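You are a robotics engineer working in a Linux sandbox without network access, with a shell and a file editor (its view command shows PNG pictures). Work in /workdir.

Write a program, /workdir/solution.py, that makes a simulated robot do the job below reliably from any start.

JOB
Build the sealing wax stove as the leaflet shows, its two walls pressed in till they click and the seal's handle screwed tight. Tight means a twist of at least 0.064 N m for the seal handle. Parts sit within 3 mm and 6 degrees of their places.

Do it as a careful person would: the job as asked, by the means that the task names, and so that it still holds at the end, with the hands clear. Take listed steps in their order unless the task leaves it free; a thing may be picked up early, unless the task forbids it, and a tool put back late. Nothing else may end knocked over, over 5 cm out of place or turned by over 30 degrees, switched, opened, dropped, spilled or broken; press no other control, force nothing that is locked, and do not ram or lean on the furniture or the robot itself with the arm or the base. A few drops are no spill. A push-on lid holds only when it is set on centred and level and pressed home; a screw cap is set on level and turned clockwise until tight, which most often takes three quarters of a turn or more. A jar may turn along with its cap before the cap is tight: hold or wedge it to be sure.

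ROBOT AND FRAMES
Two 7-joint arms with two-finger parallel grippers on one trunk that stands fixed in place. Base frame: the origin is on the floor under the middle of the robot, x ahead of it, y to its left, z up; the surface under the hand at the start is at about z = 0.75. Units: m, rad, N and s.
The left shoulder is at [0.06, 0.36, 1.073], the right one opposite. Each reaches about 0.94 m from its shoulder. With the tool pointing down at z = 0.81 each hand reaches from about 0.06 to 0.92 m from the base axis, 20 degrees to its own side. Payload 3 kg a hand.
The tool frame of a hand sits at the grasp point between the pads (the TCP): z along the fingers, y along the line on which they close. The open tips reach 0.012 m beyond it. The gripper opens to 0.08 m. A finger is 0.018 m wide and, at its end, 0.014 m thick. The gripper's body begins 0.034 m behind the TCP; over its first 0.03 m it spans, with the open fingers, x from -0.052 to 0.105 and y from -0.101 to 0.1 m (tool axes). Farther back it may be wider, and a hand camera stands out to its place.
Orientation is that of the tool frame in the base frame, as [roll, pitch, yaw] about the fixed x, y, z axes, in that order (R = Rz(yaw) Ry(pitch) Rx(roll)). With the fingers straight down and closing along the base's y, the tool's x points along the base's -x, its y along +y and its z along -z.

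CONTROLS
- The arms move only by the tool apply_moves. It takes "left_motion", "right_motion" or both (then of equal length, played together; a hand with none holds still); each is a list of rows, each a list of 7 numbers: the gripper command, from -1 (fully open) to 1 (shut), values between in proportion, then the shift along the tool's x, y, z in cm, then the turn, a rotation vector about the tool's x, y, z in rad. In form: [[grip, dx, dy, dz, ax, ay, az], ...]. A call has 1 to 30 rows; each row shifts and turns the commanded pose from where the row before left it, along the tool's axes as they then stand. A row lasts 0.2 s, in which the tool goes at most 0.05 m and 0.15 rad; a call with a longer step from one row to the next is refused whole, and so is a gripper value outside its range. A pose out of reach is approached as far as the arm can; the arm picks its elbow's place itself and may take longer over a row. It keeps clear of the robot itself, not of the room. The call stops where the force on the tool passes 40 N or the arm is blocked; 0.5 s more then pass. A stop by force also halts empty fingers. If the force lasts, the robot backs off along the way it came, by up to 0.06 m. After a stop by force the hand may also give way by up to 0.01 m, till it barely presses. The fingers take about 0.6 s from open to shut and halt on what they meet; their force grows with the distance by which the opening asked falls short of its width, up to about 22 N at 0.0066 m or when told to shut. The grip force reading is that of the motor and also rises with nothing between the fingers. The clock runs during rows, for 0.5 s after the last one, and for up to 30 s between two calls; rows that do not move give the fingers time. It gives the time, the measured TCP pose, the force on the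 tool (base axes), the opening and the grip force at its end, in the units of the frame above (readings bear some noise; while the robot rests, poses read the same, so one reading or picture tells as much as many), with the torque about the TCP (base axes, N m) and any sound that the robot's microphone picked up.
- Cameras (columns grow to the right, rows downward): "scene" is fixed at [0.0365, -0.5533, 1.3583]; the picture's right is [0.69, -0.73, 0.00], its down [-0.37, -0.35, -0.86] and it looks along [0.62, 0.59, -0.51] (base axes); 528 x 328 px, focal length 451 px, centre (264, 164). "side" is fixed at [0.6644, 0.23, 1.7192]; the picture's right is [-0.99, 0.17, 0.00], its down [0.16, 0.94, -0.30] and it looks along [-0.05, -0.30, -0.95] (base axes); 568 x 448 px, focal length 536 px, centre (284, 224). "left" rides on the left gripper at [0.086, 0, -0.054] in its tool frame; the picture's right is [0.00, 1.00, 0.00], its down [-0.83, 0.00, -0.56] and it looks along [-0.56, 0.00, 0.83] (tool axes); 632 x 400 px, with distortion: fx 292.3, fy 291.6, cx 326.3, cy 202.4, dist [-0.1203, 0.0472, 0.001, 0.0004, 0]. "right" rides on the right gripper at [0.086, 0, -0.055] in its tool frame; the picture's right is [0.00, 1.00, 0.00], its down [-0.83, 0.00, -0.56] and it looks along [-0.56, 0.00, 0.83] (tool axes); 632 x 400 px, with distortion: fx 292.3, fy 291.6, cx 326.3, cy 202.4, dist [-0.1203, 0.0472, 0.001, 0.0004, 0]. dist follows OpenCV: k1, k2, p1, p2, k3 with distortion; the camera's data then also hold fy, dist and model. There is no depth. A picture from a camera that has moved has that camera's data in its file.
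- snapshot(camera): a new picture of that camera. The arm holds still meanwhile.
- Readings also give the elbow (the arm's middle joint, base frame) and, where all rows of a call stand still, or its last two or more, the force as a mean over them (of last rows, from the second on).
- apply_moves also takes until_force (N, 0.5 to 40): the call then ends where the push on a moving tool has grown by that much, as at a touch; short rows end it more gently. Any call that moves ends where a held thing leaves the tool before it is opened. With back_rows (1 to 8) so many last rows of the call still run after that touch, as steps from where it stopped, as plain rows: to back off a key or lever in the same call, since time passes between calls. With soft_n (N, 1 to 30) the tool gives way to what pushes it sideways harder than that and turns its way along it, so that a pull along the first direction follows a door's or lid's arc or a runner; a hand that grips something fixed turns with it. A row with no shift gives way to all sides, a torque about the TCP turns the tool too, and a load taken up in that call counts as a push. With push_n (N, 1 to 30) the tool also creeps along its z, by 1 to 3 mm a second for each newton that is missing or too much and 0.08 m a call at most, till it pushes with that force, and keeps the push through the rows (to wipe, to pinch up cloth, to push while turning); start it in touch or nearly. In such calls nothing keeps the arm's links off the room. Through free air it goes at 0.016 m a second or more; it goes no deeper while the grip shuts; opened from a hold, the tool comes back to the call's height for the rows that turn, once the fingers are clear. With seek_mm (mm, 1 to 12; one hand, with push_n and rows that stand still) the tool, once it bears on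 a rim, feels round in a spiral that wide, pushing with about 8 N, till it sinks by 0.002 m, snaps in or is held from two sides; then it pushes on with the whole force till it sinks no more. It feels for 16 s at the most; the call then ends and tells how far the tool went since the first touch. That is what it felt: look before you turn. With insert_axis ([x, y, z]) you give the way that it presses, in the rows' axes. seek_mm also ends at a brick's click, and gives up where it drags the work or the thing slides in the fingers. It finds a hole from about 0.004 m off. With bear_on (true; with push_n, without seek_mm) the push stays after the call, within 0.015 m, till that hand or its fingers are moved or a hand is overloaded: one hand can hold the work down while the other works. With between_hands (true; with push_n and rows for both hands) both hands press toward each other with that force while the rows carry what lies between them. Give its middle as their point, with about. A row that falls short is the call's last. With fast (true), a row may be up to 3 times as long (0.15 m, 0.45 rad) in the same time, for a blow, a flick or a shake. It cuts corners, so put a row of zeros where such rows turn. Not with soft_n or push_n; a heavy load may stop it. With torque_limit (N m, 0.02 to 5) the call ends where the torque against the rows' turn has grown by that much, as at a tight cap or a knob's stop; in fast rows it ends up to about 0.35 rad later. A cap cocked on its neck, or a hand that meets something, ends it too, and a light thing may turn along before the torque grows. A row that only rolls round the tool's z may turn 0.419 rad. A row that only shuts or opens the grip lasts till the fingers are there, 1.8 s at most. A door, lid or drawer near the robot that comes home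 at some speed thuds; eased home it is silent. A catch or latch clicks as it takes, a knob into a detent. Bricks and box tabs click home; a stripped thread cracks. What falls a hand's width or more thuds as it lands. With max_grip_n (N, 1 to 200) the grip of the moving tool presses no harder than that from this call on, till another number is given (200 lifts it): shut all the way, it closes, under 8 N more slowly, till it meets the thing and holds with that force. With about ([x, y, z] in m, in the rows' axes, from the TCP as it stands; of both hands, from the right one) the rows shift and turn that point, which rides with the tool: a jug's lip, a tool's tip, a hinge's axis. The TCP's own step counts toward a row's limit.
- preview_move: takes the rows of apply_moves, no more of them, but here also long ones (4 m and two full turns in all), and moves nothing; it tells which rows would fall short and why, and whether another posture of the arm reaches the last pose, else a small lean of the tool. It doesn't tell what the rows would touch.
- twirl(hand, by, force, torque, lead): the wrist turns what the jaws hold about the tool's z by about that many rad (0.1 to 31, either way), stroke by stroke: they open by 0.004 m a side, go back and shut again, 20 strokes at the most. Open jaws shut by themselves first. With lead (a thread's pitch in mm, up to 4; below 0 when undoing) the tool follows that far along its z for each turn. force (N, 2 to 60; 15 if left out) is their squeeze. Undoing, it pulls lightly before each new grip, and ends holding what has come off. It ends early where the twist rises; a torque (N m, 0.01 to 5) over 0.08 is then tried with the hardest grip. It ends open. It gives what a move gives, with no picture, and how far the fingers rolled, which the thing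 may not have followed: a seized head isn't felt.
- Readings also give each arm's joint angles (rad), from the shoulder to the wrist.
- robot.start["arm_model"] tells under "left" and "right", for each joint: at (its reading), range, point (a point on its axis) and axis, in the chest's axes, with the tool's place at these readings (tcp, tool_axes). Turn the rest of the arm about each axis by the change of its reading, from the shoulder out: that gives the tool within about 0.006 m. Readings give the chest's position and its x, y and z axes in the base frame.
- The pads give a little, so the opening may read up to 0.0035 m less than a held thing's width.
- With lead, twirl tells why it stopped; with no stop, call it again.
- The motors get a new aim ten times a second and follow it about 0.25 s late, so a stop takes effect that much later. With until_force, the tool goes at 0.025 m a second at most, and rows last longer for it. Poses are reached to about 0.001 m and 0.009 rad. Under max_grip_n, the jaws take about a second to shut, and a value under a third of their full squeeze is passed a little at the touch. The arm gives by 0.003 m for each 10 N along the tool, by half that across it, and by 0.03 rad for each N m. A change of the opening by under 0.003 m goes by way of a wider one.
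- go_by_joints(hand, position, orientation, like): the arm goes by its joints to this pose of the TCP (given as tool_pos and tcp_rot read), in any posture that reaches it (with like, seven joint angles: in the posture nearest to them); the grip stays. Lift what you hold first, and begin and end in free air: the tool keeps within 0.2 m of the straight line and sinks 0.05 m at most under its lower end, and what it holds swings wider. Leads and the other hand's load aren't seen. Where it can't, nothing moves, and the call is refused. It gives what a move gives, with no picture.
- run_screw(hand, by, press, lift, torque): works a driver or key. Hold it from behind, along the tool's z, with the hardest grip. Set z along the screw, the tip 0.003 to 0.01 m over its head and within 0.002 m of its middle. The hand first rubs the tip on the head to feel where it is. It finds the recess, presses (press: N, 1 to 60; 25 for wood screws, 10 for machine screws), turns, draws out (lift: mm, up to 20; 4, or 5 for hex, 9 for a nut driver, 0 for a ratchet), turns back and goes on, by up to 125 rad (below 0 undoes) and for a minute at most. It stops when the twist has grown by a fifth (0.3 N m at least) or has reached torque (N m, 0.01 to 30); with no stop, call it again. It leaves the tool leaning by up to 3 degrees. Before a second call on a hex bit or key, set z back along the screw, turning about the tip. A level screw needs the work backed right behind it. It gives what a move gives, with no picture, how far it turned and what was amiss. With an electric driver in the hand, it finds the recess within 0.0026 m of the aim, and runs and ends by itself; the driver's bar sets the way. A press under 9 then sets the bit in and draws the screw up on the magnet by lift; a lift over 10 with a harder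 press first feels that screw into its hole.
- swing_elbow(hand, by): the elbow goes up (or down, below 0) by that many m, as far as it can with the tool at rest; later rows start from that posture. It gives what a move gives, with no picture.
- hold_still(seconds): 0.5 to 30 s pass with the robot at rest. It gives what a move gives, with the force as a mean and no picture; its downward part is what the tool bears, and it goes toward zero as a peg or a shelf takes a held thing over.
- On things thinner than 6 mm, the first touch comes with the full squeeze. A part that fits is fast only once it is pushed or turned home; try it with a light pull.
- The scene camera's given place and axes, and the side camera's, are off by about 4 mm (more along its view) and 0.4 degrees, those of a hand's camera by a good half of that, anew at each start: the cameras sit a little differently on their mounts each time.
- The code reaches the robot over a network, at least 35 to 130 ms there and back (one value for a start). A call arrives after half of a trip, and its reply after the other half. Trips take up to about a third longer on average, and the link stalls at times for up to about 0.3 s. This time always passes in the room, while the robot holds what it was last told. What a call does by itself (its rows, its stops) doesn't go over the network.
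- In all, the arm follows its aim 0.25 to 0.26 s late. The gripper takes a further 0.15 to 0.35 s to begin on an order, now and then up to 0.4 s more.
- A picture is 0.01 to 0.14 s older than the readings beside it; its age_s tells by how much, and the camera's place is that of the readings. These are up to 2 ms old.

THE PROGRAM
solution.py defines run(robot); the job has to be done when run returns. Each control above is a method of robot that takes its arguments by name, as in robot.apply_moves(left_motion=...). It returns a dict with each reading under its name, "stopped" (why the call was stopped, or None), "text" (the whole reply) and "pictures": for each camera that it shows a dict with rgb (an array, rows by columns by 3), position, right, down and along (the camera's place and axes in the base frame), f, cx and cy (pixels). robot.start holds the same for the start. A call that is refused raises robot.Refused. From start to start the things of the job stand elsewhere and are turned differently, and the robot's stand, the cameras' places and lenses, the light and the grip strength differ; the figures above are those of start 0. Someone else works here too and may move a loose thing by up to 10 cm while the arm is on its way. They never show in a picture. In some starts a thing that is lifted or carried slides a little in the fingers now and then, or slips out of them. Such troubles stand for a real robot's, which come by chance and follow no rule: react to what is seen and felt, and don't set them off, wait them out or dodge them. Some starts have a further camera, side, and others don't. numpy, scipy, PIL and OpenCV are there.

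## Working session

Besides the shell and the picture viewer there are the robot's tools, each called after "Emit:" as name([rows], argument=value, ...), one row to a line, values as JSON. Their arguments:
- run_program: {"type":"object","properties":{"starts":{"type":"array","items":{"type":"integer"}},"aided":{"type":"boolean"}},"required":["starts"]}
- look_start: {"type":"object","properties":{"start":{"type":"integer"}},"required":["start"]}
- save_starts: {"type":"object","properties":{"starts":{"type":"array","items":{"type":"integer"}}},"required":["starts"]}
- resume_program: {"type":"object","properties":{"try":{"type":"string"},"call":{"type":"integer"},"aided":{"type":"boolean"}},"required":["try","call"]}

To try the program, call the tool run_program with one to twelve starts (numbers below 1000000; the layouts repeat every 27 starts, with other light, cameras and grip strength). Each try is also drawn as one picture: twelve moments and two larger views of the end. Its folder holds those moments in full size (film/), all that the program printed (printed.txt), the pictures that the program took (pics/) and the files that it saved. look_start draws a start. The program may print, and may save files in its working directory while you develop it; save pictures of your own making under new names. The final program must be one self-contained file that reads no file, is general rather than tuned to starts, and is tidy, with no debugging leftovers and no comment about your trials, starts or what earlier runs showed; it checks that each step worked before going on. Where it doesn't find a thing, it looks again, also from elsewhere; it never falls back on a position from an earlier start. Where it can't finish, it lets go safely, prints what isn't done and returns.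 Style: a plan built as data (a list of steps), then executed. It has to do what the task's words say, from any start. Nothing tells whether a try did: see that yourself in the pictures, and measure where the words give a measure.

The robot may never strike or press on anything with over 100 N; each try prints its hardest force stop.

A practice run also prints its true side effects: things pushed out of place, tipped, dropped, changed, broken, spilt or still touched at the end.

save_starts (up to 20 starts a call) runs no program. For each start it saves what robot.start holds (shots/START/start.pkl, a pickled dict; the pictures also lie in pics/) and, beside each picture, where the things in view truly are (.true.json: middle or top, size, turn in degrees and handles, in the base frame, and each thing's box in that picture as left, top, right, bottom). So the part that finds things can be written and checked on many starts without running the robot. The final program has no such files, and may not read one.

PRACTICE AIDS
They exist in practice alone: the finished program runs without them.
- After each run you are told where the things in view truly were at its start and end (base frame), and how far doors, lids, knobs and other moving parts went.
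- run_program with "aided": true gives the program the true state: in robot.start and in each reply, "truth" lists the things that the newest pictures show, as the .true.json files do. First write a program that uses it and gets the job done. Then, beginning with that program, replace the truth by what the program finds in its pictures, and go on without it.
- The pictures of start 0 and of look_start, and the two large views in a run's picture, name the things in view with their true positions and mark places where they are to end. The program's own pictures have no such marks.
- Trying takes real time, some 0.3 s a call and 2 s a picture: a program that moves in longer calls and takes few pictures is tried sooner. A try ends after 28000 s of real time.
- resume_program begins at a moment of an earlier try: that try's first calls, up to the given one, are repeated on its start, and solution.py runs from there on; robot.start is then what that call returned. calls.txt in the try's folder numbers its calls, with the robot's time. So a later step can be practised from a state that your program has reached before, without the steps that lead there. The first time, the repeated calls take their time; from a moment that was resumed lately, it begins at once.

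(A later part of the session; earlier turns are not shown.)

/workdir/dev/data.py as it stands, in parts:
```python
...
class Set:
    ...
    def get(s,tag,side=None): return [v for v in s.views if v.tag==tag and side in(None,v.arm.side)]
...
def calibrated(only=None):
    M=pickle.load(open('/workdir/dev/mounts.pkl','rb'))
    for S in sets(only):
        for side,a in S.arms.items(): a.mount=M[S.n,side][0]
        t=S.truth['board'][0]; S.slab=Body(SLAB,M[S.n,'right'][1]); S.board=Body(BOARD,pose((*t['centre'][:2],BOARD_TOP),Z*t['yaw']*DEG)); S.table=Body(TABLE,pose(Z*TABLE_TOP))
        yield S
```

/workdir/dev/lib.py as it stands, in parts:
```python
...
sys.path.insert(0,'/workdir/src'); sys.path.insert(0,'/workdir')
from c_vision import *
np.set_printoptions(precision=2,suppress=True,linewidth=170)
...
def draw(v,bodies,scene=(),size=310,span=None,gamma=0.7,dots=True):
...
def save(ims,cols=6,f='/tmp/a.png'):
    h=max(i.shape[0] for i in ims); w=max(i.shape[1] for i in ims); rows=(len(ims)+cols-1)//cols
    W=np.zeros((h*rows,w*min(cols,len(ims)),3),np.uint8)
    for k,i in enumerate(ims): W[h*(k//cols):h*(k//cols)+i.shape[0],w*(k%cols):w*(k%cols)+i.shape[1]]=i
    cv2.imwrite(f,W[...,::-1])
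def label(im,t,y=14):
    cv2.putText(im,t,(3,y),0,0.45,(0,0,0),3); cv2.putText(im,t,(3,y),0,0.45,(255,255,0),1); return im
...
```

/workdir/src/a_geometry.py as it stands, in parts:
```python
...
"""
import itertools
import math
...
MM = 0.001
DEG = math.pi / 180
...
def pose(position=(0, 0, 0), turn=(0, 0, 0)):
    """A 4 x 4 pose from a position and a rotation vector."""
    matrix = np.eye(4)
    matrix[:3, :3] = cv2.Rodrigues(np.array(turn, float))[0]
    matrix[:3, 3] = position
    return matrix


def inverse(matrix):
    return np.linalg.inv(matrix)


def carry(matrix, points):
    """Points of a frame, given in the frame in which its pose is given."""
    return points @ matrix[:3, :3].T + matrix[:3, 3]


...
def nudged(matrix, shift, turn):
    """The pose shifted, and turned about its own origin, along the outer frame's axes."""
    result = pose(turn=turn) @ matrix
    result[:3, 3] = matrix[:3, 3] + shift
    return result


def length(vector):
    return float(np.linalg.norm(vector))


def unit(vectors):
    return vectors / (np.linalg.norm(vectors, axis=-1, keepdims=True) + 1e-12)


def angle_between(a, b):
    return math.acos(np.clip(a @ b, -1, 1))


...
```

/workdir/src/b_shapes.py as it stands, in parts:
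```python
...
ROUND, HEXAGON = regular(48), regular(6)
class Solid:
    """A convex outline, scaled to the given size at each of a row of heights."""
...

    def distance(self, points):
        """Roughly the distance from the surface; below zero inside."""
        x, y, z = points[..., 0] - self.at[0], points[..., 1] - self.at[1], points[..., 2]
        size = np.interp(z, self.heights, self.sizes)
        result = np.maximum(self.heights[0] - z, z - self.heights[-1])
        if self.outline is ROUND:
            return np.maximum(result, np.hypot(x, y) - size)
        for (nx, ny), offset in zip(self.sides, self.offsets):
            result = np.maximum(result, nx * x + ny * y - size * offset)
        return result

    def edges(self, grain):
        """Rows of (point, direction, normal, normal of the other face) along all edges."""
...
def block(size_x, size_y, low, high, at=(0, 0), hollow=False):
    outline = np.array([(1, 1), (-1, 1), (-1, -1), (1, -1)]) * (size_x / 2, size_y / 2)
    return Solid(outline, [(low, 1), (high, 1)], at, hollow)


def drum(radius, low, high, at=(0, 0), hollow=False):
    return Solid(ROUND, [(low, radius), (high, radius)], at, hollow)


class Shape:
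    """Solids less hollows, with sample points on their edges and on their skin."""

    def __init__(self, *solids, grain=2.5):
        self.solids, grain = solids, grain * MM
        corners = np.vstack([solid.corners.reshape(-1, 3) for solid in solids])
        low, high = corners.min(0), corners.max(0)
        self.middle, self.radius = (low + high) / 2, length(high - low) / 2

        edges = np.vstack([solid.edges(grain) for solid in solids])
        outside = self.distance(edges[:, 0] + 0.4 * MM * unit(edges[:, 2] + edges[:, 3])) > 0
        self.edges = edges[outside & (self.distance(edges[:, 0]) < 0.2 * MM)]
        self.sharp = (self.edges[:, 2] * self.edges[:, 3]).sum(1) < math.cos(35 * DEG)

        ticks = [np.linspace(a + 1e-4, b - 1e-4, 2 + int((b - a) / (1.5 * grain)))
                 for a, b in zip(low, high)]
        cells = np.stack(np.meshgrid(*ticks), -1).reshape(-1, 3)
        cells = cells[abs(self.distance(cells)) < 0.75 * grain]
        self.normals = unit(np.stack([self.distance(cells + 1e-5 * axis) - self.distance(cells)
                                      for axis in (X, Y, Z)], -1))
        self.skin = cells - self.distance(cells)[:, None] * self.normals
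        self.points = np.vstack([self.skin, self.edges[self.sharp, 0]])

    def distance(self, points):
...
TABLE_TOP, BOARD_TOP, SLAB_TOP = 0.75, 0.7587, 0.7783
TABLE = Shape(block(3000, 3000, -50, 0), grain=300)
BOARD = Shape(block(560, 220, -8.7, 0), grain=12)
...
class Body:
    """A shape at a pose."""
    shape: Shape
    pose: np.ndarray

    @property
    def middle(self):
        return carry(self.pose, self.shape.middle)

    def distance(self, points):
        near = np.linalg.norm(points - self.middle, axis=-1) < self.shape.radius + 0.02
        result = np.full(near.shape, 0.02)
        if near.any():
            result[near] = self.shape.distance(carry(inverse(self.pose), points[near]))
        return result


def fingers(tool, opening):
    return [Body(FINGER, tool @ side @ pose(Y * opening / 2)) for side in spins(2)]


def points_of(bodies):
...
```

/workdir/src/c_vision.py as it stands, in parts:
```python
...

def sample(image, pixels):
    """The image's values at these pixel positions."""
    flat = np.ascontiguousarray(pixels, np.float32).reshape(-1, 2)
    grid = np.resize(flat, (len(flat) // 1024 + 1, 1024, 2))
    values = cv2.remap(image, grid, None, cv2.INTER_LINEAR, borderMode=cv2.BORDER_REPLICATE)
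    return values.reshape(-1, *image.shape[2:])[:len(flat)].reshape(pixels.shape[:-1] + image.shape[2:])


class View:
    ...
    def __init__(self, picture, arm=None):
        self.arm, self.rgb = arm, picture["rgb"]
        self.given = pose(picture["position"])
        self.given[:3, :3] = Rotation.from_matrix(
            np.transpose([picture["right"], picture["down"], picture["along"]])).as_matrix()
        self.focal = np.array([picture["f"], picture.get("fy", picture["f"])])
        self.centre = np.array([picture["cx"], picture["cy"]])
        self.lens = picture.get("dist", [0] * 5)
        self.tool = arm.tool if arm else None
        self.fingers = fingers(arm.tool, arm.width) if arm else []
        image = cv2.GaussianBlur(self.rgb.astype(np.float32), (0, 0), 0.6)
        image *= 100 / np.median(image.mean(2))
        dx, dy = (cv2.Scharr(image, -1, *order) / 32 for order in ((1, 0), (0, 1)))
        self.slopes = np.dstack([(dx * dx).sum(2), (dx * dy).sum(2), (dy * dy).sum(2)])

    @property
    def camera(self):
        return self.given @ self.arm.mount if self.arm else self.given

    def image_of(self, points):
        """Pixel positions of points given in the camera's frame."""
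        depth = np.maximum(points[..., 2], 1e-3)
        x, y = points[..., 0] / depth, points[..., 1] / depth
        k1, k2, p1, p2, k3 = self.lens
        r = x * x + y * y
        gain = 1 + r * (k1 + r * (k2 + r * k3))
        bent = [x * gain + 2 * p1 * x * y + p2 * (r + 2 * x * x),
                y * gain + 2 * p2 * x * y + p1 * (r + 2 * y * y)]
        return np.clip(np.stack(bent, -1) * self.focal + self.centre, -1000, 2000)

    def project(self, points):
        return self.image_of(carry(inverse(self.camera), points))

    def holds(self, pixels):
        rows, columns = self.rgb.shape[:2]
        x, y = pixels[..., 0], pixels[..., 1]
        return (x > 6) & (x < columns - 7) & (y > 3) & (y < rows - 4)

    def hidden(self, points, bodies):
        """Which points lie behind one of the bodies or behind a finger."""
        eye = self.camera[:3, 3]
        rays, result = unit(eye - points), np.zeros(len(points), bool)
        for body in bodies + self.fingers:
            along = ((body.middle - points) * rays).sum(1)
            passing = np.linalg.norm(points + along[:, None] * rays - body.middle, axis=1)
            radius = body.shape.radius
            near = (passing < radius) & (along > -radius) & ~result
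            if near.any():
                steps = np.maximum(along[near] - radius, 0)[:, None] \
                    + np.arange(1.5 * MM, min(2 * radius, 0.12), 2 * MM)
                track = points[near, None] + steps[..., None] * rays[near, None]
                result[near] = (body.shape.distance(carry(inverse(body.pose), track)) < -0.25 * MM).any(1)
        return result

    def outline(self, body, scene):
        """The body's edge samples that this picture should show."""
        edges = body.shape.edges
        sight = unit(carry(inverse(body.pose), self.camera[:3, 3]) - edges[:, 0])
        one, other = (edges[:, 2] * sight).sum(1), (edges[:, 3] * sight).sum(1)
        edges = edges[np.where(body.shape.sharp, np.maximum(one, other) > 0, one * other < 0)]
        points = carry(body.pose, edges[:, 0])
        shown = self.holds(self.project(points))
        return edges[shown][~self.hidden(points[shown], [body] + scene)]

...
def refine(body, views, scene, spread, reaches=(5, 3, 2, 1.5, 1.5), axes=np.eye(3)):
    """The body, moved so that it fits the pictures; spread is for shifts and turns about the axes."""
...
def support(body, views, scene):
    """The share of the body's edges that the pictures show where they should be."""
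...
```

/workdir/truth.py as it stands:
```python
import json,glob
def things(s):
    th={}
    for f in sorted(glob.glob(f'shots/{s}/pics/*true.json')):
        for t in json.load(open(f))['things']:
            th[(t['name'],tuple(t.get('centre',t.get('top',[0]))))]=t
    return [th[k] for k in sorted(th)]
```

View /tmp/a.png

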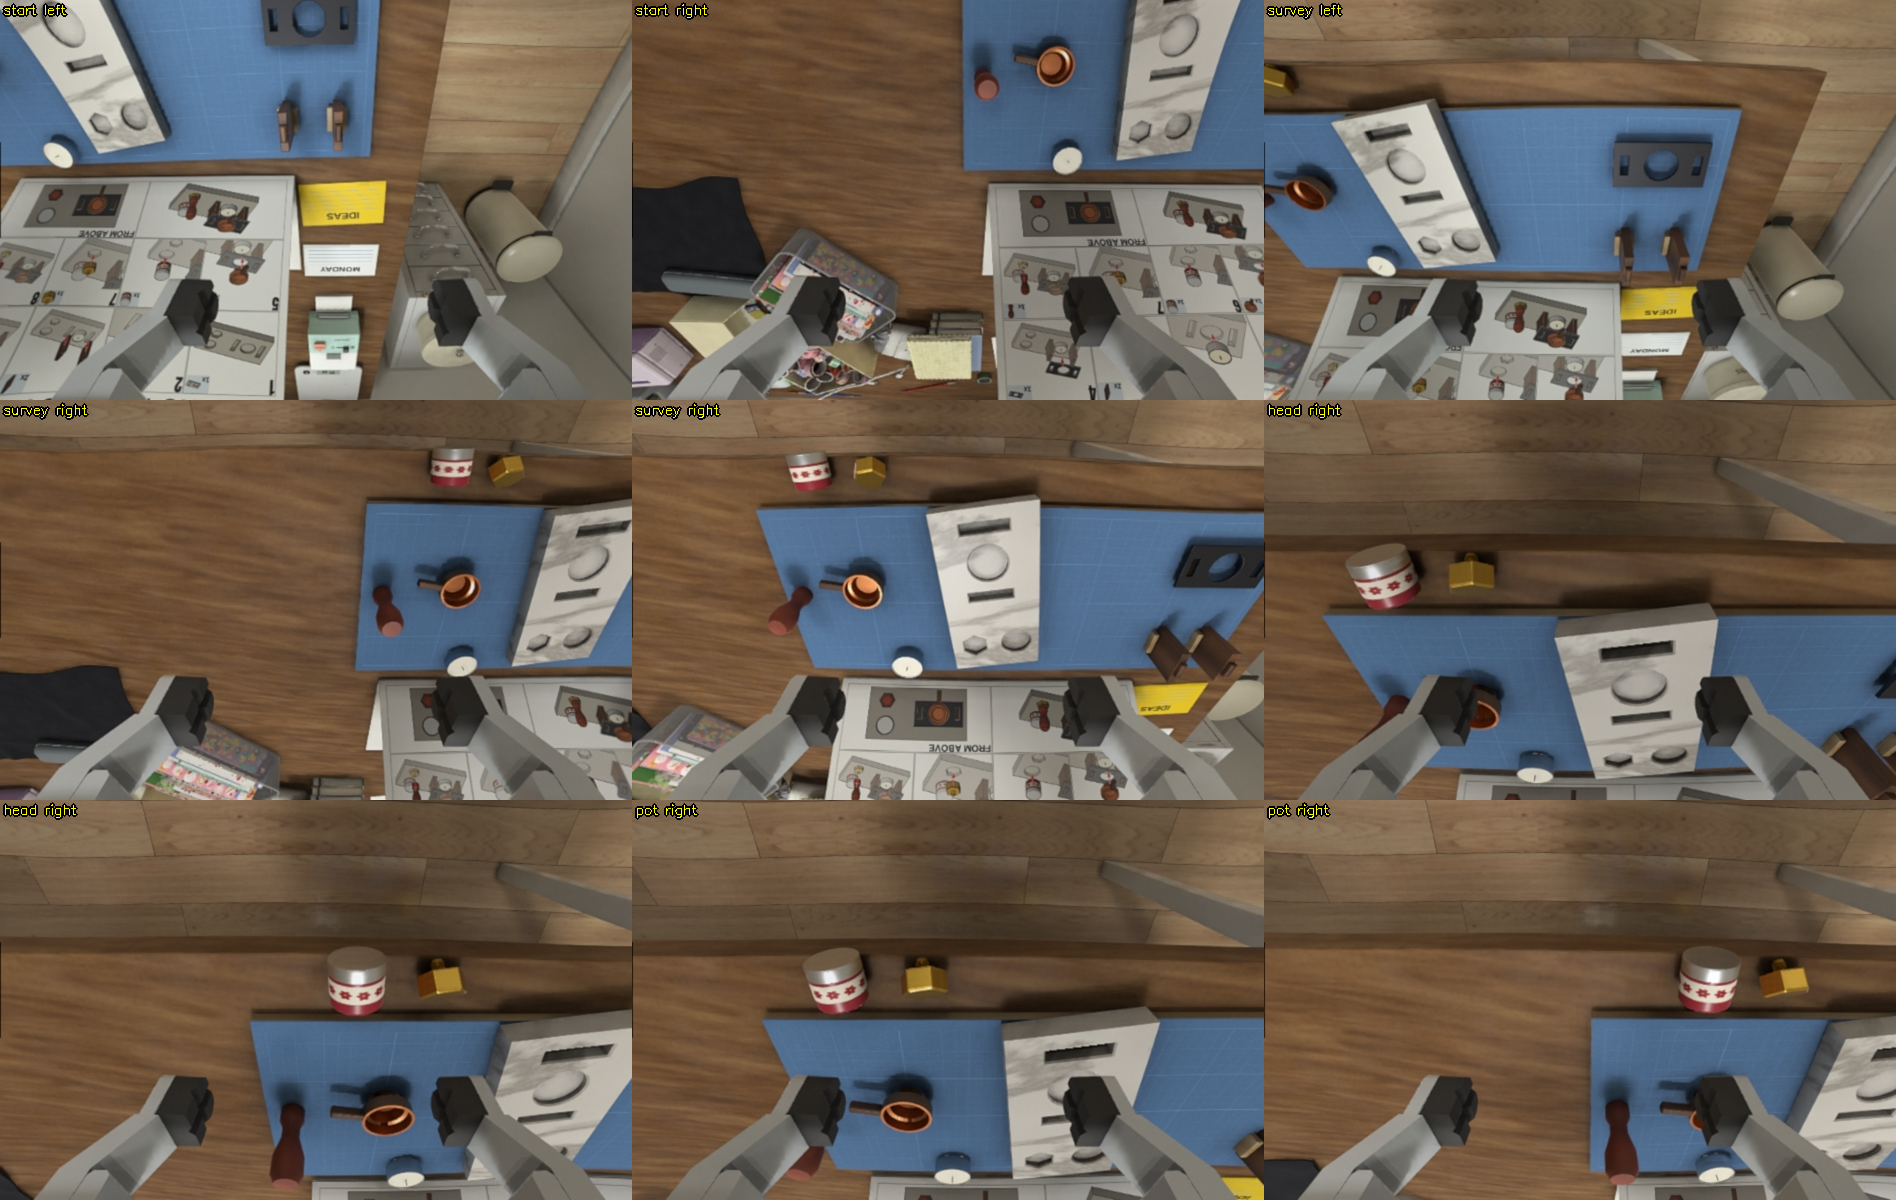

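```bash
cd /workdir && python3 - <<'E'
import re
s=open('src/b_shapes.py').read()
s=s.replace('''    """Solids less hollows, with sample points on their edges and on their skin."""

    def __init__(self, *solids, grain=2.5):
        self.solids, grain = solids, grain * MM
''','''    """Solids less hollows, with sample points on their edges and on their skin.

    coats names the colours from the bottom up, each with the height at which it ends.
    """

    def __init__(self, *solids, grain=2.5, coats=()):
        self.solids, self.coats, grain = solids, dict(coats), grain * MM
''')
s=s.replace('''        self.points = np.vstack([self.skin, self.edges[self.sharp, 0]])
''','''        self.coat_of = np.searchsorted(list(self.coats.values()), self.skin[:, 2] / MM)
        self.points = np.vstack([self.skin, self.edges[self.sharp, 0]])
''')
a=s.index('TABLE = Shape'); b=s.index('PALM = ')
s=s[:a]+'''TOP = math.inf
TABLE = Shape(block(3000, 3000, -50, 0), grain=300)
BOARD = Shape(block(560, 220, -8.7, 0), grain=12, coats={"blue": TOP})
SLAB = Shape(block(196, 100, -19.6, 0),
             block(10.8, 46.8, -8, 0.1, (-79, 0), True), block(10.8, 46.8, -8, 0.1, (-5, 0), True),
             drum(19.7, -5.5, 0.1, (-42, 0), True), drum(16.7, -6, 0.1, (62, 24), True),
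             Solid(HEXAGON, [(-6, 13), (0.1, 13)], (62, -24), True), grain=4, coats={"grey": TOP})
LIGHT = Shape(Solid(ROUND, [(0, 18.2), (16, 19.2)]), coats={"mirror": 15.7, "white": TOP})
WALL = Shape(block(10, 46, 0, 52), block(6, 19, 52, 58), coats={"walnut": TOP})
HOB = Shape(block(96, 50, 0, 4), drum(17.3, -0.1, 4.1, hollow=True),
            block(8.7, 21.5, -0.1, 4.1, (-37, 0), True), block(8.7, 21.5, -0.1, 4.1, (37, 0), True),
            coats={"slate": TOP})
PAN = Shape(Solid(ROUND, [(0, 13.4), (11, 16.8)]), drum(20.5, 11, 21), block(7, 26.5, 13.3, 20, (0, -32.2)),
            Solid(ROUND, [(2, 12.3), (10.2, 15), (11.8, 18.3), (21.1, 18.3)], hollow=True),
            coats={"copper": TOP})
POT = Shape(drum(16, 0.7, 29), coats={"crimson": 7, "label": 19, "mirror": 28.7, "grey": TOP})
HEAD = Shape(Solid(HEXAGON, [(1.2, 12.4), (14, 12.4)]), Solid(ROUND, [(14, 3.6), (21, 3.6), (23.2, 2.9)]),
             grain=2, coats={"brass": TOP})
HANDLE = Shape(Solid(ROUND, [(0, 10.4), (11.5, 10.5), (17.6, 7.3), (26, 7.3), (42, 12.4), (55.7, 12.4),
                             (62, 9)]), coats={"maroon": TOP})
LEAFLET = Shape(block(420, 60, 0, 292, (0, 30)), grain=12, coats={"grey": TOP})

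'''+s[b:]
open('src/b_shapes.py','w').write(s)
E
cd dev && cat > t7.py <<'E'
from data import *
# where do background pixels fall, per picture blue reference vs start reference
rows=[]
for S in calibrated():
    for v in list(S.start.items())+[(v.tag,v) for v in S.views]:
        k,v=v
        L=np.log(cv2.GaussianBlur(v.rgb.astype(np.float32),(0,0),0.8)+6); m=(L[...,2]-L[...,0]>0.35)&(L[...,1]>3.5); r=np.median(L[m],0) if m.sum()>50 else np.full(3,np.nan)
        rows.append((S.n,v.arm.side if v.arm else k,k,m.sum(),r[0]-r[2],r[0]+r[2]-2*r[1],r[1]))
for n in sorted({r[0] for r in rows}):
    for side in('left','right','scene','side'):
        a=np.array([r[3:] for r in rows if r[0]==n and r[1]==side])
        if len(a): print(n,side,'n min',a[:,0].min(),'start',a[0,1:],'dwarm',np.percentile(a[:,1]-a[0,1],[0,50,100]),'dred',np.percentile(a[:,2]-a[0,2],[0,100]),'dlum',np.percentile(a[:,3]-a[0,3],[0,50,100]))
E
python3 t7.py
```

```text
0 left n min 32480.0 start [-0.55 -0.06  4.78] dwarm [-0.01 -0.01  0.  ] dred [-0.  0.] dlum [-0.07 -0.05  0.  ]
0 right n min 8534.0 start [-0.48 -0.03  4.72] dwarm [-0.01 -0.    0.02] dred [-0.  0.] dlum [-0.19 -0.09  0.01]
0 scene n min 9594.0 start [-0.54 -0.03  4.61] dwarm [0. 0. 0.] dred [0. 0.] dlum [0. 0. 0.]
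0 side n min 25372.0 start [-0.49 -0.03  4.73] dwarm [0. 0. 0.] dred [0. 0.] dlum [0. 0. 0.]
1 left n min 39690.0 start [-0.51 -0.    4.84] dwarm [-0.    0.    0.01] dred [-0.01  0.01] dlum [-0.1   0.    0.09]
1 right n min 25472.0 start [-0.54 -0.02  4.72] dwarm [-0.01 -0.    0.01] dred [-0.01  0.01] dlum [-0.24 -0.07  0.16]
1 scene n min 7708.0 start [-0.61 -0.02  4.62] dwarm [0. 0. 0.] dred [0. 0.] dlum [0. 0. 0.]
1 side n min 17097.0 start [-0.48  0.01  4.72] dwarm [0. 0. 0.] dred [0. 0.] dlum [0. 0. 0.]
3 left n min 36810.0 start [-0.53 -0.03  4.51] dwarm [-0.    0.    0.02] dred [-0.    0.01] dlum [-0.16 -0.06  0.03]
3 right n min 18282.0 start [-0.49 -0.01  4.54] dwarm [-0.01 -0.    0.01] dred [-0.    0.01] dlum [-0.04  0.04  0.2 ]
3 scene n min 8762.0 start [-0.53 -0.03  4.63] dwarm [0. 0. 0.] dred [0. 0.] dlum [0. 0. 0.]
3 side n min 20957.0 start [-0.52 -0.02  4.53] dwarm [0. 0. 0.] dred [0. 0.] dlum [0. 0. 0.]
8 left n min 40009.0 start [-0.56 -0.04  4.84] dwarm [-0.01 -0.01  0.  ] dred [-0.02  0.  ] dlum [-0.15 -0.07  0.  ]
8 right n min 22759.0 start [-0.55 -0.03  4.62] dwarm [-0.    0.    0.03] dred [-0.01  0.01] dlum [-0.34  0.04  0.14]
8 scene n min 16343.0 start [-0.51 -0.03  4.64] dwarm [0. 0. 0.] dred [0. 0.] dlum [0. 0. 0.]
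8 side n min 23277.0 start [-0.53 -0.05  4.69] dwarm [0. 0. 0.] dred [0. 0.] dlum [0. 0. 0.]
9 left n min 43764.0 start [-0.47 -0.04  4.69] dwarm [0.   0.01 0.02] dred [0. 0.] dlum [-0.16 -0.06  0.09]
9 right n min 7019.0 start [-0.53 -0.05  4.76] dwarm [-0.    0.    0.02] dred [0. 0.] dlum [-0.23 -0.05  0.07]
9 scene n min 9404.0 start [-0.48 -0.05  4.73] dwarm [0. 0. 0.] dred [0. 0.] dlum [0. 0. 0.]
9 side n min 15092.0 start [-0.54 -0.03  4.67] dwarm [0. 0. 0.] dred [0. 0.] dlum [0. 0. 0.]
10 left n min 40868.0 start [-0.57 -0.02  4.61] dwarm [-0.01 -0.    0.01] dred [-0.  0.] dlum [-0.12 -0.05  0.  ]
10 right n min 31090.0 start [-0.55 -0.04  4.58] dwarm [-0.    0.    0.03] dred [-0.    0.01] dlum [-0.15  0.01  0.13]
10 scene n min 9884.0 start [-0.52 -0.04  4.54] dwarm [0. 0. 0.] dred [0. 0.] dlum [0. 0. 0.]
10 side n min 13807.0 start [-0.51 -0.01  4.54] dwarm [0. 0. 0.] dred [0. 0.] dlum [0. 0. 0.]
11 left n min 37568.0 start [-0.45 -0.05  4.62] dwarm [-0.    0.01  0.02] dred [-0.    0.01] dlum [-0.29 -0.06  0.  ]
11 right n min 23273.0 start [-0.46 -0.02  4.92] dwarm [-0.    0.    0.02] dred [-0.    0.01] dlum [-0.41 -0.04  0.08]
11 scene n min 6209.0 start [-0.44  0.01  4.82] dwarm [0. 0. 0.] dred [0. 0.] dlum [0. 0. 0.]
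11 side n min 20913.0 start [-0.48 -0.03  4.79] dwarm [0. 0. 0.] dred [0. 0.] dlum [0. 0. 0.]
14 left n min 31608.0 start [-0.48 -0.05  4.64] dwarm [-0.01  0.    0.02] dred [-0.01  0.  ] dlum [-0.28 -0.02  0.1 ]
14 right n min 28730.0 start [-0.47 -0.04  4.64] dwarm [0.   0.   0.04] dred [-0.01  0.01] dlum [-0.62 -0.    0.14]
14 scene n min 9287.0 start [-0.5  -0.05  4.69] dwarm [0. 0. 0.] dred [0. 0.] dlum [0. 0. 0.]
14 side n min 30642.0 start [-0.55 -0.07  4.68] dwarm [0. 0. 0.] dred [0. 0.] dlum [0. 0. 0.]
18 left n min 26180.0 start [-0.51 -0.02  4.75] dwarm [-0.01 -0.01  0.01] dred [-0.  0.] dlum [-0.32 -0.12  0.  ]
18 right n min 7972.0 start [-0.53 -0.02  4.75] dwarm [-0.01 -0.01  0.01] dred [-0.  0.] dlum [-0.28 -0.12  0.  ]
18 scene n min 5564.0 start [-0.54 -0.01  4.8 ] dwarm [0. 0. 0.] dred [0. 0.] dlum [0. 0. 0.]
18 side n min 16156.0 start [-0.54 -0.04  4.57] dwarm [0. 0. 0.] dred [0. 0.] dlum [0. 0. 0.]
20 left n min 39821.0 start [-0.64 -0.09  4.96] dwarm [-0.    0.    0.01] dred [-0.    0.01] dlum [-0.31 -0.12  0.  ]
20 right n min 20944.0 start [-0.63 -0.06  4.83] dwarm [-0.01 -0.    0.01] dred [0.   0.02] dlum [-0.27 -0.03  0.  ]
20 scene n min 15582.0 start [-0.48 -0.04  4.79] dwarm [0. 0. 0.] dred [0. 0.] dlum [0. 0. 0.]
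20 side n min 24847.0 start [-0.56 -0.05  4.79] dwarm [0. 0. 0.] dred [0. 0.] dlum [0. 0. 0.]
22 left n min 27182.0 start [-0.66 -0.01  4.54] dwarm [-0.    0.01  0.02] dred [-0.01  0.  ] dlum [-0.17  0.04  0.13]
22 right n min 19482.0 start [-0.81 -0.08  4.65] dwarm [-0.    0.    0.04] dred [-0.02  0.  ] dlum [-0.27 -0.04  0.13]
22 scene n min 11305.0 start [-0.63 -0.01  4.7 ] dwarm [0. 0. 0.] dred [0. 0.] dlum [0. 0. 0.]
22 side n min 26839.0 start [-0.63 -0.01  4.65] dwarm [0. 0. 0.] dred [0. 0.] dlum [0. 0. 0.]
23 left n min 45060.0 start [-0.54 -0.02  4.63] dwarm [-0.    0.    0.02] dred [-0.  0.] dlum [-0.21 -0.03  0.03]
23 right n min 29566.0 start [-0.59 -0.05  4.81] dwarm [-0.    0.    0.01] dred [-0.  0.] dlum [-0.19 -0.07  0.11]
23 scene n min 16272.0 start [-0.52 -0.03  4.6 ] dwarm [0. 0. 0.] dred [0. 0.] dlum [0. 0. 0.]
23 side n min 27314.0 start [-0.53 -0.    4.71] dwarm [0. 0. 0.] dred [0. 0.] dlum [0. 0. 0.]
```

```bash
cd /workdir && python3 - <<'E'
s=open('src/c_vision.py').read()
s=s.replace('''def sample(image, pixels):''','''# Each colour is a stretch in (warmth, redness) with a width, and a range of brightness. All
# are logarithms, counted from the board's blue in the same picture.
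COLOURS = {
    "blue": ((-0.15, -0.02), (0.2, 0.03), 0.06, (-2.0, 0.5)),
    "wood": ((0.95, -0.01), (1.3, -0.05), 0.05, (-1.5, 0.6)),
    "white": ((0.56, -0.02), (0.7, -0.03), 0.06, (0.35, 2.0)),
    "grey": ((0.45, 0.0), (0.72, 0.0), 0.06, (-0.4, 2.0)),
    "slate": ((0.25, 0.05), (0.55, 0.07), 0.06, (-2.0, -0.2)),
    "walnut": ((0.8, 0.15), (1.25, 0.08), 0.08, (-2.0, -0.4)),
    "maroon": ((0.75, 0.33), (1.6, 0.42), 0.09, (-2.0, 0.3)),
    "crimson": ((0.5, 0.3), (1.6, 1.1), 0.2, (-2.0, 0.3)),
    "label": ((0.7, 0.08), (1.0, 0.4), 0.1, (-0.8, 2.0)),
    "copper": ((0.75, 0.1), (2.9, 0.0), 0.13, (-2.5, 2.0)),
    "brass": ((0.8, -0.14), (2.3, -1.0), 0.14, (-2.5, 2.0)),
}


def sample(image, pixels):''')
s=s.replace('''        self.slopes = np.dstack([(dx * dx).sum(2), (dx * dy).sum(2), (dy * dy).sum(2)])
''','''        self.slopes = np.dstack([(dx * dx).sum(2), (dx * dy).sum(2), (dy * dy).sum(2)])
        self.likenesses = {}

    @functools.cached_property
    def tones(self):
        """Warmth, redness and brightness of each pixel, counted from the board's blue."""
        red, green, blue = cv2.split(np.log(cv2.GaussianBlur(self.rgb.astype(np.float32), (0, 0), 0.7) + 6))
        tones = np.stack([red - blue, red + blue - 2 * green, green])
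        lit = tones[:, green > 3.5]
        board = lit[:, lit[0] < min(-0.25, np.percentile(lit[0], 1.5) + 0.2)]
        return tones - np.float32(np.median(board, 1) if board.size > 3000 else (-0.53, -0.03, 4.7))[:, None, None]

    def likeness(self, colour):
        """How likely each pixel is on a thing of this colour."""
        if colour not in self.likenesses:
            (x0, y0), (x1, y1), width, (dark, bright) = COLOURS[colour]
            x, y, dx, dy = self.tones[0] - x0, self.tones[1] - y0, x1 - x0, y1 - y0
            at = np.clip((x * dx + y * dy) / (dx * dx + dy * dy), 0, 1)
            off = ((x - at * dx) ** 2 + (y - at * dy) ** 2) / width ** 2
            off += ((self.tones[2] - np.clip(self.tones[2], dark, bright)) / 0.15) ** 2
            self.likenesses[colour] = np.exp(-off / 2) / (width * (math.hypot(dx, dy) + 2.5 * width))
        return self.likenesses[colour]

    def cover(self, bodies, grow):
        """The pixels that the bodies cover, with a border of so many pixels added or taken off."""
        mask = np.zeros(self.rgb.shape[:2], np.uint8)
        for body in bodies:
            points = carry(inverse(self.camera) @ body.pose, body.shape.points)
            points = points[points[:, 2] > 0.35 * np.hypot(points[:, 0], points[:, 1])]
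            if len(points):
                cv2.fillConvexPoly(mask, cv2.convexHull(self.image_of(points).astype(np.int32)), 1)
        change = cv2.dilate if grow > 0 else cv2.erode
        return change(mask, np.ones((2 * abs(grow) + 1,) * 2, np.uint8)) > 0

    def evidence(self, shape, scene):
        """For each coat of the shape a map, from -1 where the scene explains a pixel better
        than that coat does, to 1 where it is the other way round."""
        boards = [body for body in scene if body.shape is BOARD]
        known = self.likeness("wood") * ~self.cover(boards, -4) + self.likeness("blue") * (shape is not BOARD)
        blind = self.cover(self.fingers + [body for body in scene if body.shape is LEAFLET], 4)
        for body in scene:
            if body.shape not in (TABLE, BOARD, LEAFLET):
                coats = [self.likeness(coat) for coat in body.shape.coats if coat in COLOURS]
                known = known + 4 * sum(coats) * self.cover([body], 3)
        own = [self.likeness(coat) if coat in COLOURS else known + 0.3 for coat in shape.coats]
        return np.dstack([(coat - known - 0.3) / (coat + known + 0.6) * ~blind for coat in own]).astype(np.float32)
''')
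open('src/c_vision.py','w').write(s)
s=open('src/a_geometry.py').read()
s=s.replace('import itertools','import functools\nimport itertools')
open('src/a_geometry.py','w').write(s)
E
cat > src/c_search.py <<'E'
from c_vision import *  # dev


# ---------------------------------------------------------------------------- searching

CHANCE = np.random.default_rng(0)
PART_SPREAD = [5 * MM] * 3 + [0.2] * 3
LEVEL_SPREAD = [5 * MM, 5 * MM, 2 * MM, 0, 0, 0.2]


class Finder:
    """Looks for one shape in some pictures, first by its colours and then by its edges."""

    def __init__(self, shape, views, scene):
        self.shape, self.views, self.scene = shape, views, scene
        self.maps = {view: view.evidence(shape, scene) for view in views}
        telling = np.flatnonzero(np.isin(list(shape.coats), list(COLOURS))[shape.coat_of])
        chosen = CHANCE.permutation(telling)[:240]
        self.skin, self.normals = shape.skin[chosen] - shape.middle, shape.normals[chosen]
        self.coat_of = shape.coat_of[chosen]

    def spots(self, places, count=4):
        """The places of a grid at which the shape's colours gather, best first."""
        heat, seen = np.zeros((2, *places.shape[:2]))
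        for view in self.views:
            pixels = view.project(places)
            size = 0.4 * self.shape.radius * view.focal[0] / (view.camera[2, 3] - BOARD_TOP)
            blurred = cv2.GaussianBlur(np.maximum(self.maps[view].max(2), 0), (0, 0), size)
            heat += sample(blurred, pixels) * view.holds(pixels)
            seen += view.holds(pixels)
        heat /= seen + 0.5
        peaks = (heat == cv2.dilate(heat, np.ones((9, 9)))) & (heat > 0.06)
        return places[peaks][np.argsort(-heat[peaks])[:count]]

    def rate(self, views, middles, turns):
        """For each pose the evidence within the shape's picture, and the size of that picture."""
        evidence, size = np.zeros((2, len(middles)))
        for view in views:
            back = inverse(view.camera)
            turned = np.float32(back[:3, :3] @ turns).transpose(0, 2, 1)
            points = np.float32(self.skin) @ turned + np.float32(carry(back, middles))[:, None]
            facing = np.maximum(-((np.float32(self.normals) @ turned) * unit(points)).sum(2), 0)
            pixels = view.image_of(points)
            facing *= view.holds(pixels)
            maps = np.atleast_3d(sample(self.maps[view], pixels))
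            evidence += (maps[:, np.arange(len(self.skin)), self.coat_of] * facing).mean(1)
            size += facing.mean(1)
        return evidence, size

    def climb(self, views, middles, turns, spread, keep=16, brood=40, rounds=9):
        """Improves the best of the poses by small random changes; gives bodies, best first."""
        best = np.argsort(-self.rate(views, middles, turns)[0])[:keep]
        middles, turns = middles[best], turns[best]
        for scale in np.geomspace(1, 0.15, rounds):
            change = CHANCE.normal(size=(keep, brood, 6)) * spread * scale
            change[:, 0] = 0
            change = change.reshape(-1, 6)
            middles = np.repeat(middles, brood, 0) + change[:, :3]
            turns = Rotation.from_rotvec(change[:, 3:]).as_matrix() @ np.repeat(turns, brood, 0)
            scores = self.rate(views, middles, turns)[0].reshape(keep, brood)
            best = (scores.argmax(1) + brood * np.arange(keep))[np.argsort(-scores.max(1))]
            middles, turns = middles[best], turns[best]
        poses = np.tile(np.eye(4), (keep, 1, 1))
        poses[:, :3, :3], poses[:, :3, 3] = turns, middles - turns @ self.shape.middle
        return [Body(self.shape, each) for each in poses]

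    def nearest_views(self, point):
        """The three nearest of the pictures that show the point."""
        views = [view for view in self.views if view.shows(point, self.scene)]
        return sorted(views, key=lambda view: length(view.camera[:3, 3] - point))[:3]

    def merit(self, body):
        """How well colours and edges bear the body out, from 0 to 1."""
        views = self.nearest_views(body.middle)
        if not views:
            return 0.0
        evidence, size = self.rate(views, body.middle[None], body.pose[None, :3, :3])
        return math.sqrt(max(0, evidence[0] / (size[0] + 0.02)) * support(body, views, self.scene))

    def polish(self, body):
        """The body fitted to the edges; one that stands almost upright is set level."""
        views = self.nearest_views(body.middle)
        if not views:
            return body
        body = refine(body, views, self.scene, PART_SPREAD, (4, 3, 2, 1.5))
        if body.tilt < 6 * DEG:
            body = refine(body.levelled(), views, self.scene, LEVEL_SPREAD, (2, 1.5))
        return body

    def fit(self, place, count=1500):
        """The best fitting body, in any posture, near the place."""
        views = self.nearest_views(place)
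        if not views:
            return Body(self.shape, pose(place))
        lean = CHANCE.normal(size=(count, 3)) * (1, 1, 0) * CHANCE.choice([0, 0.3, 1.3], (count, 1))
        spin = Z * CHANCE.uniform(-math.pi, math.pi, (count, 1))
        turns = (Rotation.from_rotvec(lean) * Rotation.from_rotvec(spin)).as_matrix()
        middles = place + CHANCE.normal(size=(count, 3)) * (7 * MM, 7 * MM, 4 * MM)
        bodies = self.climb(views, middles, turns, np.array(PART_SPREAD) * (1, 1, 0.6, 1, 1, 1))
        distinct = [bodies[0].levelled()]
        for body in bodies:
            if len(distinct) < 6 and all(body.gap_to(other) > 2.5 * MM for other in distinct):
                distinct.append(body)
        return max(map(self.polish, distinct), key=lambda body: self.merit(body) - 0.01 * body.tilt)

    def find(self, places):
        """The best fitting body at any of the places, and its merit."""
        best, best_merit = None, 0.0
        for place in self.spots(places):
            body = self.fit(place)
            merit = self.merit(body)
            if merit > best_merit:
                best, best_merit = body, merit
            if merit > 0.6:
                break
        return best, best_merit


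def grid(frame, x_range, y_range, step=4 * MM):
    """Points that fill a rectangle in the plane of a frame."""
    x, y = np.meshgrid(np.arange(*x_range, step), np.arange(*y_range, step))
    return carry(frame, np.dstack([x, y, 0 * x]))
E
python3 - <<'E'
s=open('/workdir/src/c_vision.py').read()
s=s.replace('''    def outline(self, body, scene):''','''    def shows(self, point, scene):
        return bool(self.holds(self.project(point)) and not self.hidden(point[None], scene)[0])

    def outline(self, body, scene):''')
open('/workdir/src/c_vision.py','w').write(s)
s=open('/workdir/src/b_shapes.py').read()
s=s.replace('''    def distance(self, points):
        near =''','''    @property
    def tilt(self):
        return angle_between(self.pose[:3, 2], Z)

    def levelled(self):
        """The body, set upright about its middle."""
        centred = nudged(self.pose @ pose(self.shape.middle), 0, unit(np.cross(self.pose[:3, 2], Z)) * self.tilt)
        return Body(self.shape, centred @ pose(-self.shape.middle))

    def gap_to(self, other):
        """How far this body's skin is from that of another of its shape, whatever their symmetry."""
        gap = abs(other.distance(carry(self.pose, self.shape.points))).max()
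        return gap + 2 * MM * length(self.pose[:3, 2] - other.pose[:3, 2])

    def distance(self, points):
        near =''')
open('/workdir/src/b_shapes.py','w').write(s)
s=open('/workdir/dev/lib.py').read()
s=s.replace('from c_vision import *','from c_search import *')
open('/workdir/dev/lib.py','w').write(s)
E
cd dev && cat > t8.py <<'E'
from data import *
SH={'hob':HOB,'wall':WALL,'wall2':WALL,'handle':HANDLE,'head':HEAD,'pan':PAN,'pot':POT,'light':LIGHT}
only=[int(a) for a in sys.argv[1:]] or None
ims=[]
for S in calibrated(only):
    lf=S.truth['leaflet'][0]; x=carry(inverse(S.board.pose),np.array(lf['centre']))
    scene=[S.table,S.board,S.slab,Body(LEAFLET,pose((*lf['centre'][:2],TABLE_TOP),Z*lf['yaw']*DEG)@pose((0,-0.0965,0),-X*25*DEG))]
    views=[S.start['left'],S.start['right']]+S.get('survey')+S.get('calib')
    o=f'{S.n:2d}'; t0=time.time()
    for n,sh in SH.items():
        F=Finder(sh,views,scene); b,m=F.find(grid(S.board.pose@pose(Z*min(sh.middle[2],0.03)),(-0.36,0.5),(-0.17,0.16)))
        if b is None: o+=f' {n} NONE'; continue
        t=min(S.truth[n.strip('2')],key=lambda t:length(b.middle-t['centre']))
        o+=f" | {n} {m:.2f} d{length(b.middle-t['centre'])*1000:.0f} T{b.tilt/DEG:.0f}/{t['tilt']}"
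        ims.append(label(draw(F.nearest_views(b.middle)[0],[b],scene,size=150),f'{S.n} {m:.2f}'))
        scene=scene+[b]
    print(o,'%.0fs'%(time.time()-t0),flush=True)
save(ims,8)
E
python3 t8.py
```

```text
 0 | hob 0.48 d0 T0/0 | wall 0.45 d23 T0/0 | wall2 0.39 d292 T51/0 | handle 0.70 d1 T0/0 | head 0.50 d1 T28/29 | pan 0.47 d5 T161/0 | pot 0.74 d1 T0/0 | light 0.59 d640 T64/0 61s
 1 | hob 0.27 d29 T65/0 | wall 0.48 d2 T0/0 | wall2 0.53 d2 T0/0 | handle 0.77 d1 T0/0 | head 0.33 d594 T21/0 | pan 0.30 d233 T143/0 | pot 0.82 d1 T0/0 | light 0.42 d1 T20/17 75s
 3 | hob 0.53 d0 T0/0 | wall 0.67 d7 T0/0 | wall2 0.51 d1 T0/0 | handle 0.65 d1 T0/0 | head 0.49 d2 T0/0 | pan 0.39 d22 T138/24 | pot 0.71 d1 T20/22 | light 0.70 d1 T0/0 59s
 8 | hob 0.51 d1 T179/0 | wall 0.53 d2 T0/0 | wall2 0.41 d1 T0/0 | handle 0.68 d1 T0/0 | head 0.47 d8 T44/135 | pan 0.39 d8 T125/0 | pot 0.53 d1 T94/91 | light 0.71 d0 T0/0 76s
 9 | hob 0.48 d1 T0/0 | wall 0.57 d2 T0/0 | wall2 0.53 d1 T0/0 | handle 0.81 d1 T0/0 | head 0.60 d8 T178/0 | pan 0.33 d397 T120/0 | pot 0.76 d1 T17/18 | light 0.51 d4 T0/0 57s
10 | hob 0.43 d0 T0/0 | wall 0.46 d3 T0/0 | wall2 0.42 d2 T0/0 | handle 0.72 d1 T0/0 | head 0.29 d169 T8/0 | pan 0.40 d12 T178/0 | pot 0.43 d159 T27/90 | light 0.29 d642 T68/19 57s
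11 | hob 0.50 d1 T0/0 | wall 0.60 d1 T0/0 | wall2 0.46 d197 T90/0 | handle 0.51 d1 T0/0 | head 0.47 d5 T0/26 | pan 0.15 d632 T11/0 | pot 0.38 d248 T37/21 | light 0.21 d341 T112/0 55s
14 | hob 0.55 d1 T0/0 | wall 0.49 d6 T84/0 | wall2 0.41 d255 T23/0 | handle 0.74 d1 T0/0 | head 0.50 d2 T0/0 | pan 0.45 d23 T142/28 | pot 0.32 d507 T8/0 | light 0.79 d1 T0/0 55s
18 | hob 0.47 d1 T0/0 | wall 0.55 d12 T16/0 | wall2 0.30 d13 T29/0 | handle 0.62 d1 T0/0 | head 0.33 d432 T29/0 | pan 0.34 d9 T124/36 | pot 0.35 d713 T0/90 | light 0.20 d277 T111/0 60s
Still running in the background as job /tmp/bash_jobs.1000/ceb3844c1791 (pid 2682).
```

View /tmp/a.png

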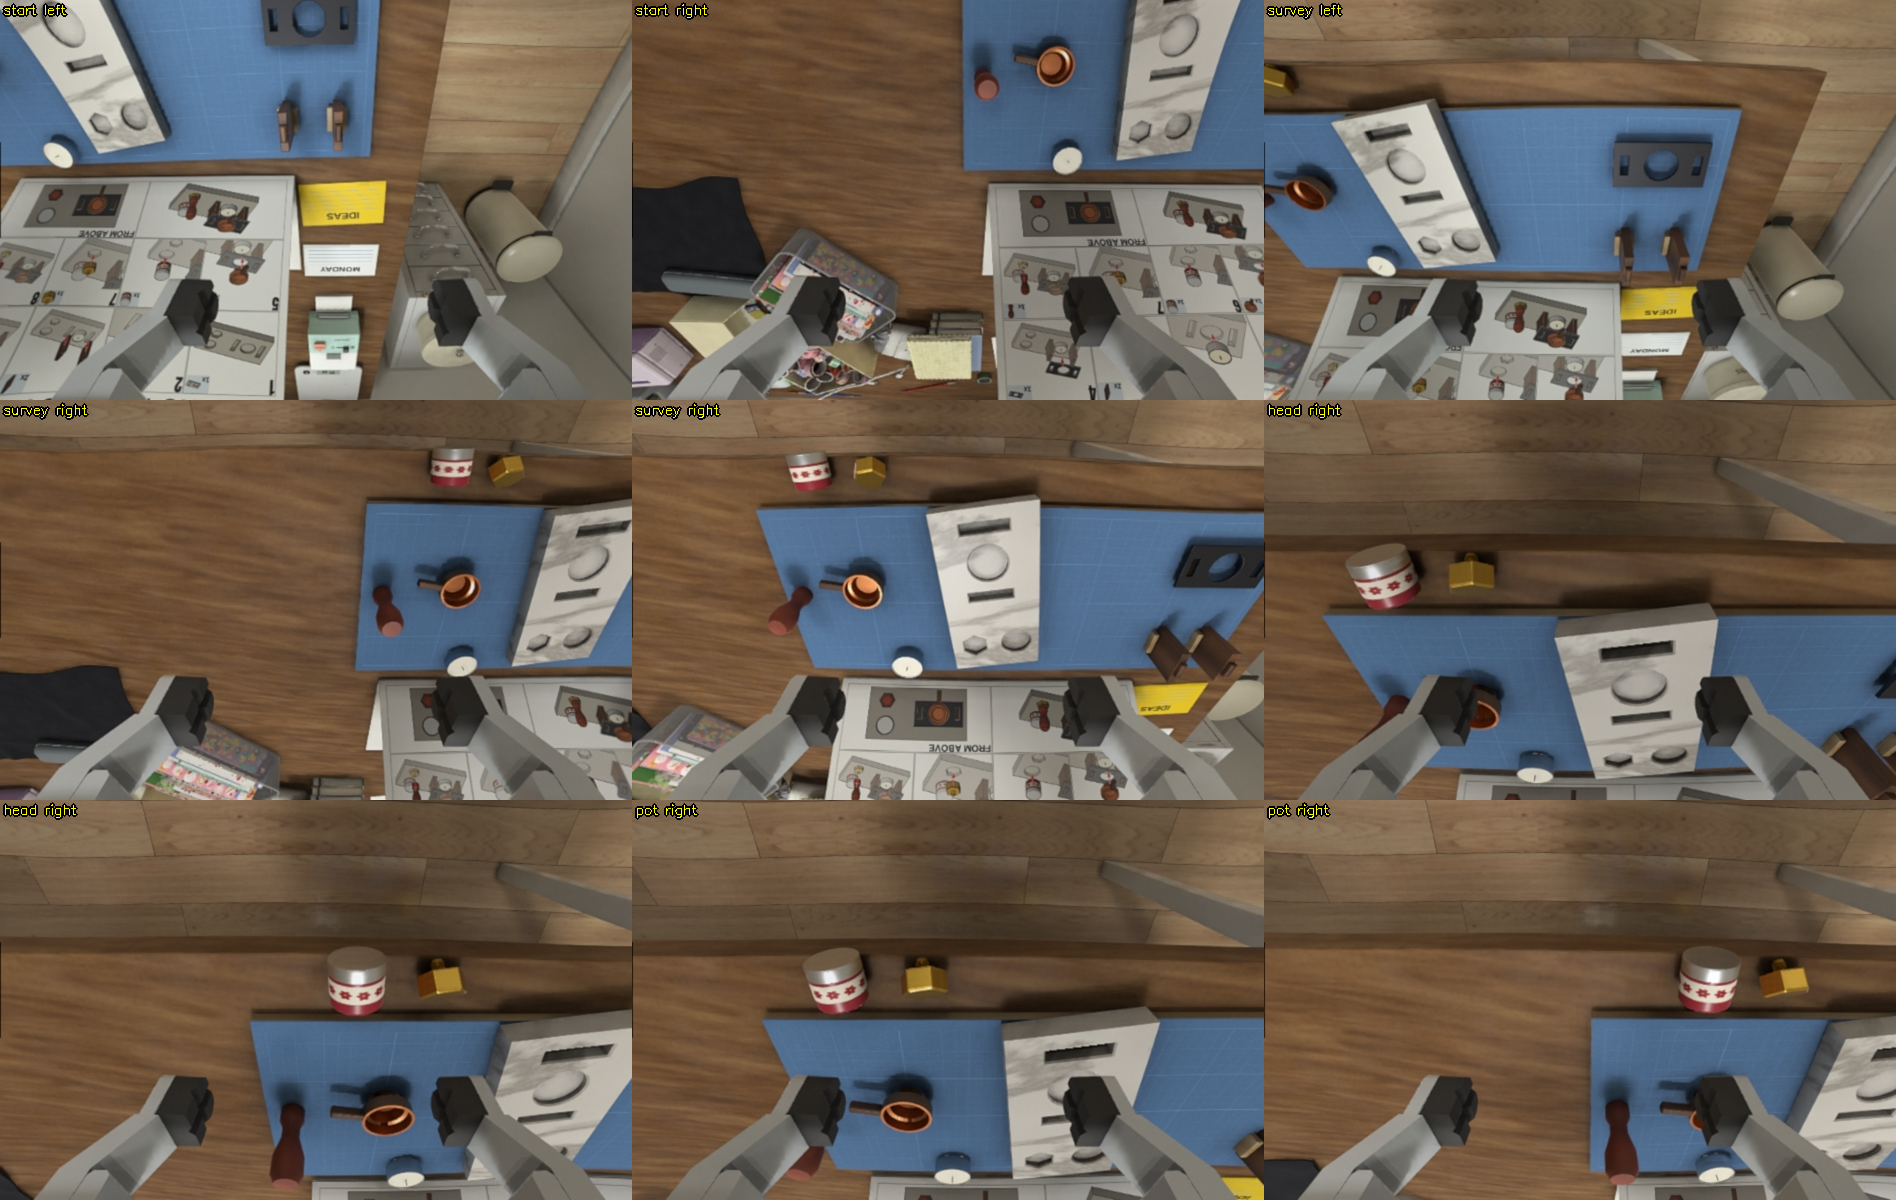

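```bash
kill -- -$(cat /tmp/bash_jobs.1000/ceb3844c1791/pid); cd /workdir/dev && cat >> data.py <<'E'
def known(S):
    lf=S.truth['leaflet'][0]
    return [S.table,S.board,S.slab,Body(LEAFLET,pose((*lf['centre'][:2],TABLE_TOP),Z*lf['yaw']*DEG)@pose((0,-0.0965,0),-X*25*DEG))]
E
cat > t9.py <<'E'
from data import *
ims=[]
for S in calibrated([int(a) for a in sys.argv[1:]]):
  for v in S.get('survey')[0:2]:
    scene=known(S); ims.append(v.rgb[:300])
    for a,b,c in [(PAN,HEAD,HOB),(WALL,LIGHT,HANDLE)]:
        e=np.dstack([v.evidence(s,scene).max(2) for s in (a,b,c)]); ims.append(((e[:300]+1)*127).astype(np.uint8))
save(ims,3)
E
python3 t9.py 11 18
```

```text
(no output)
```

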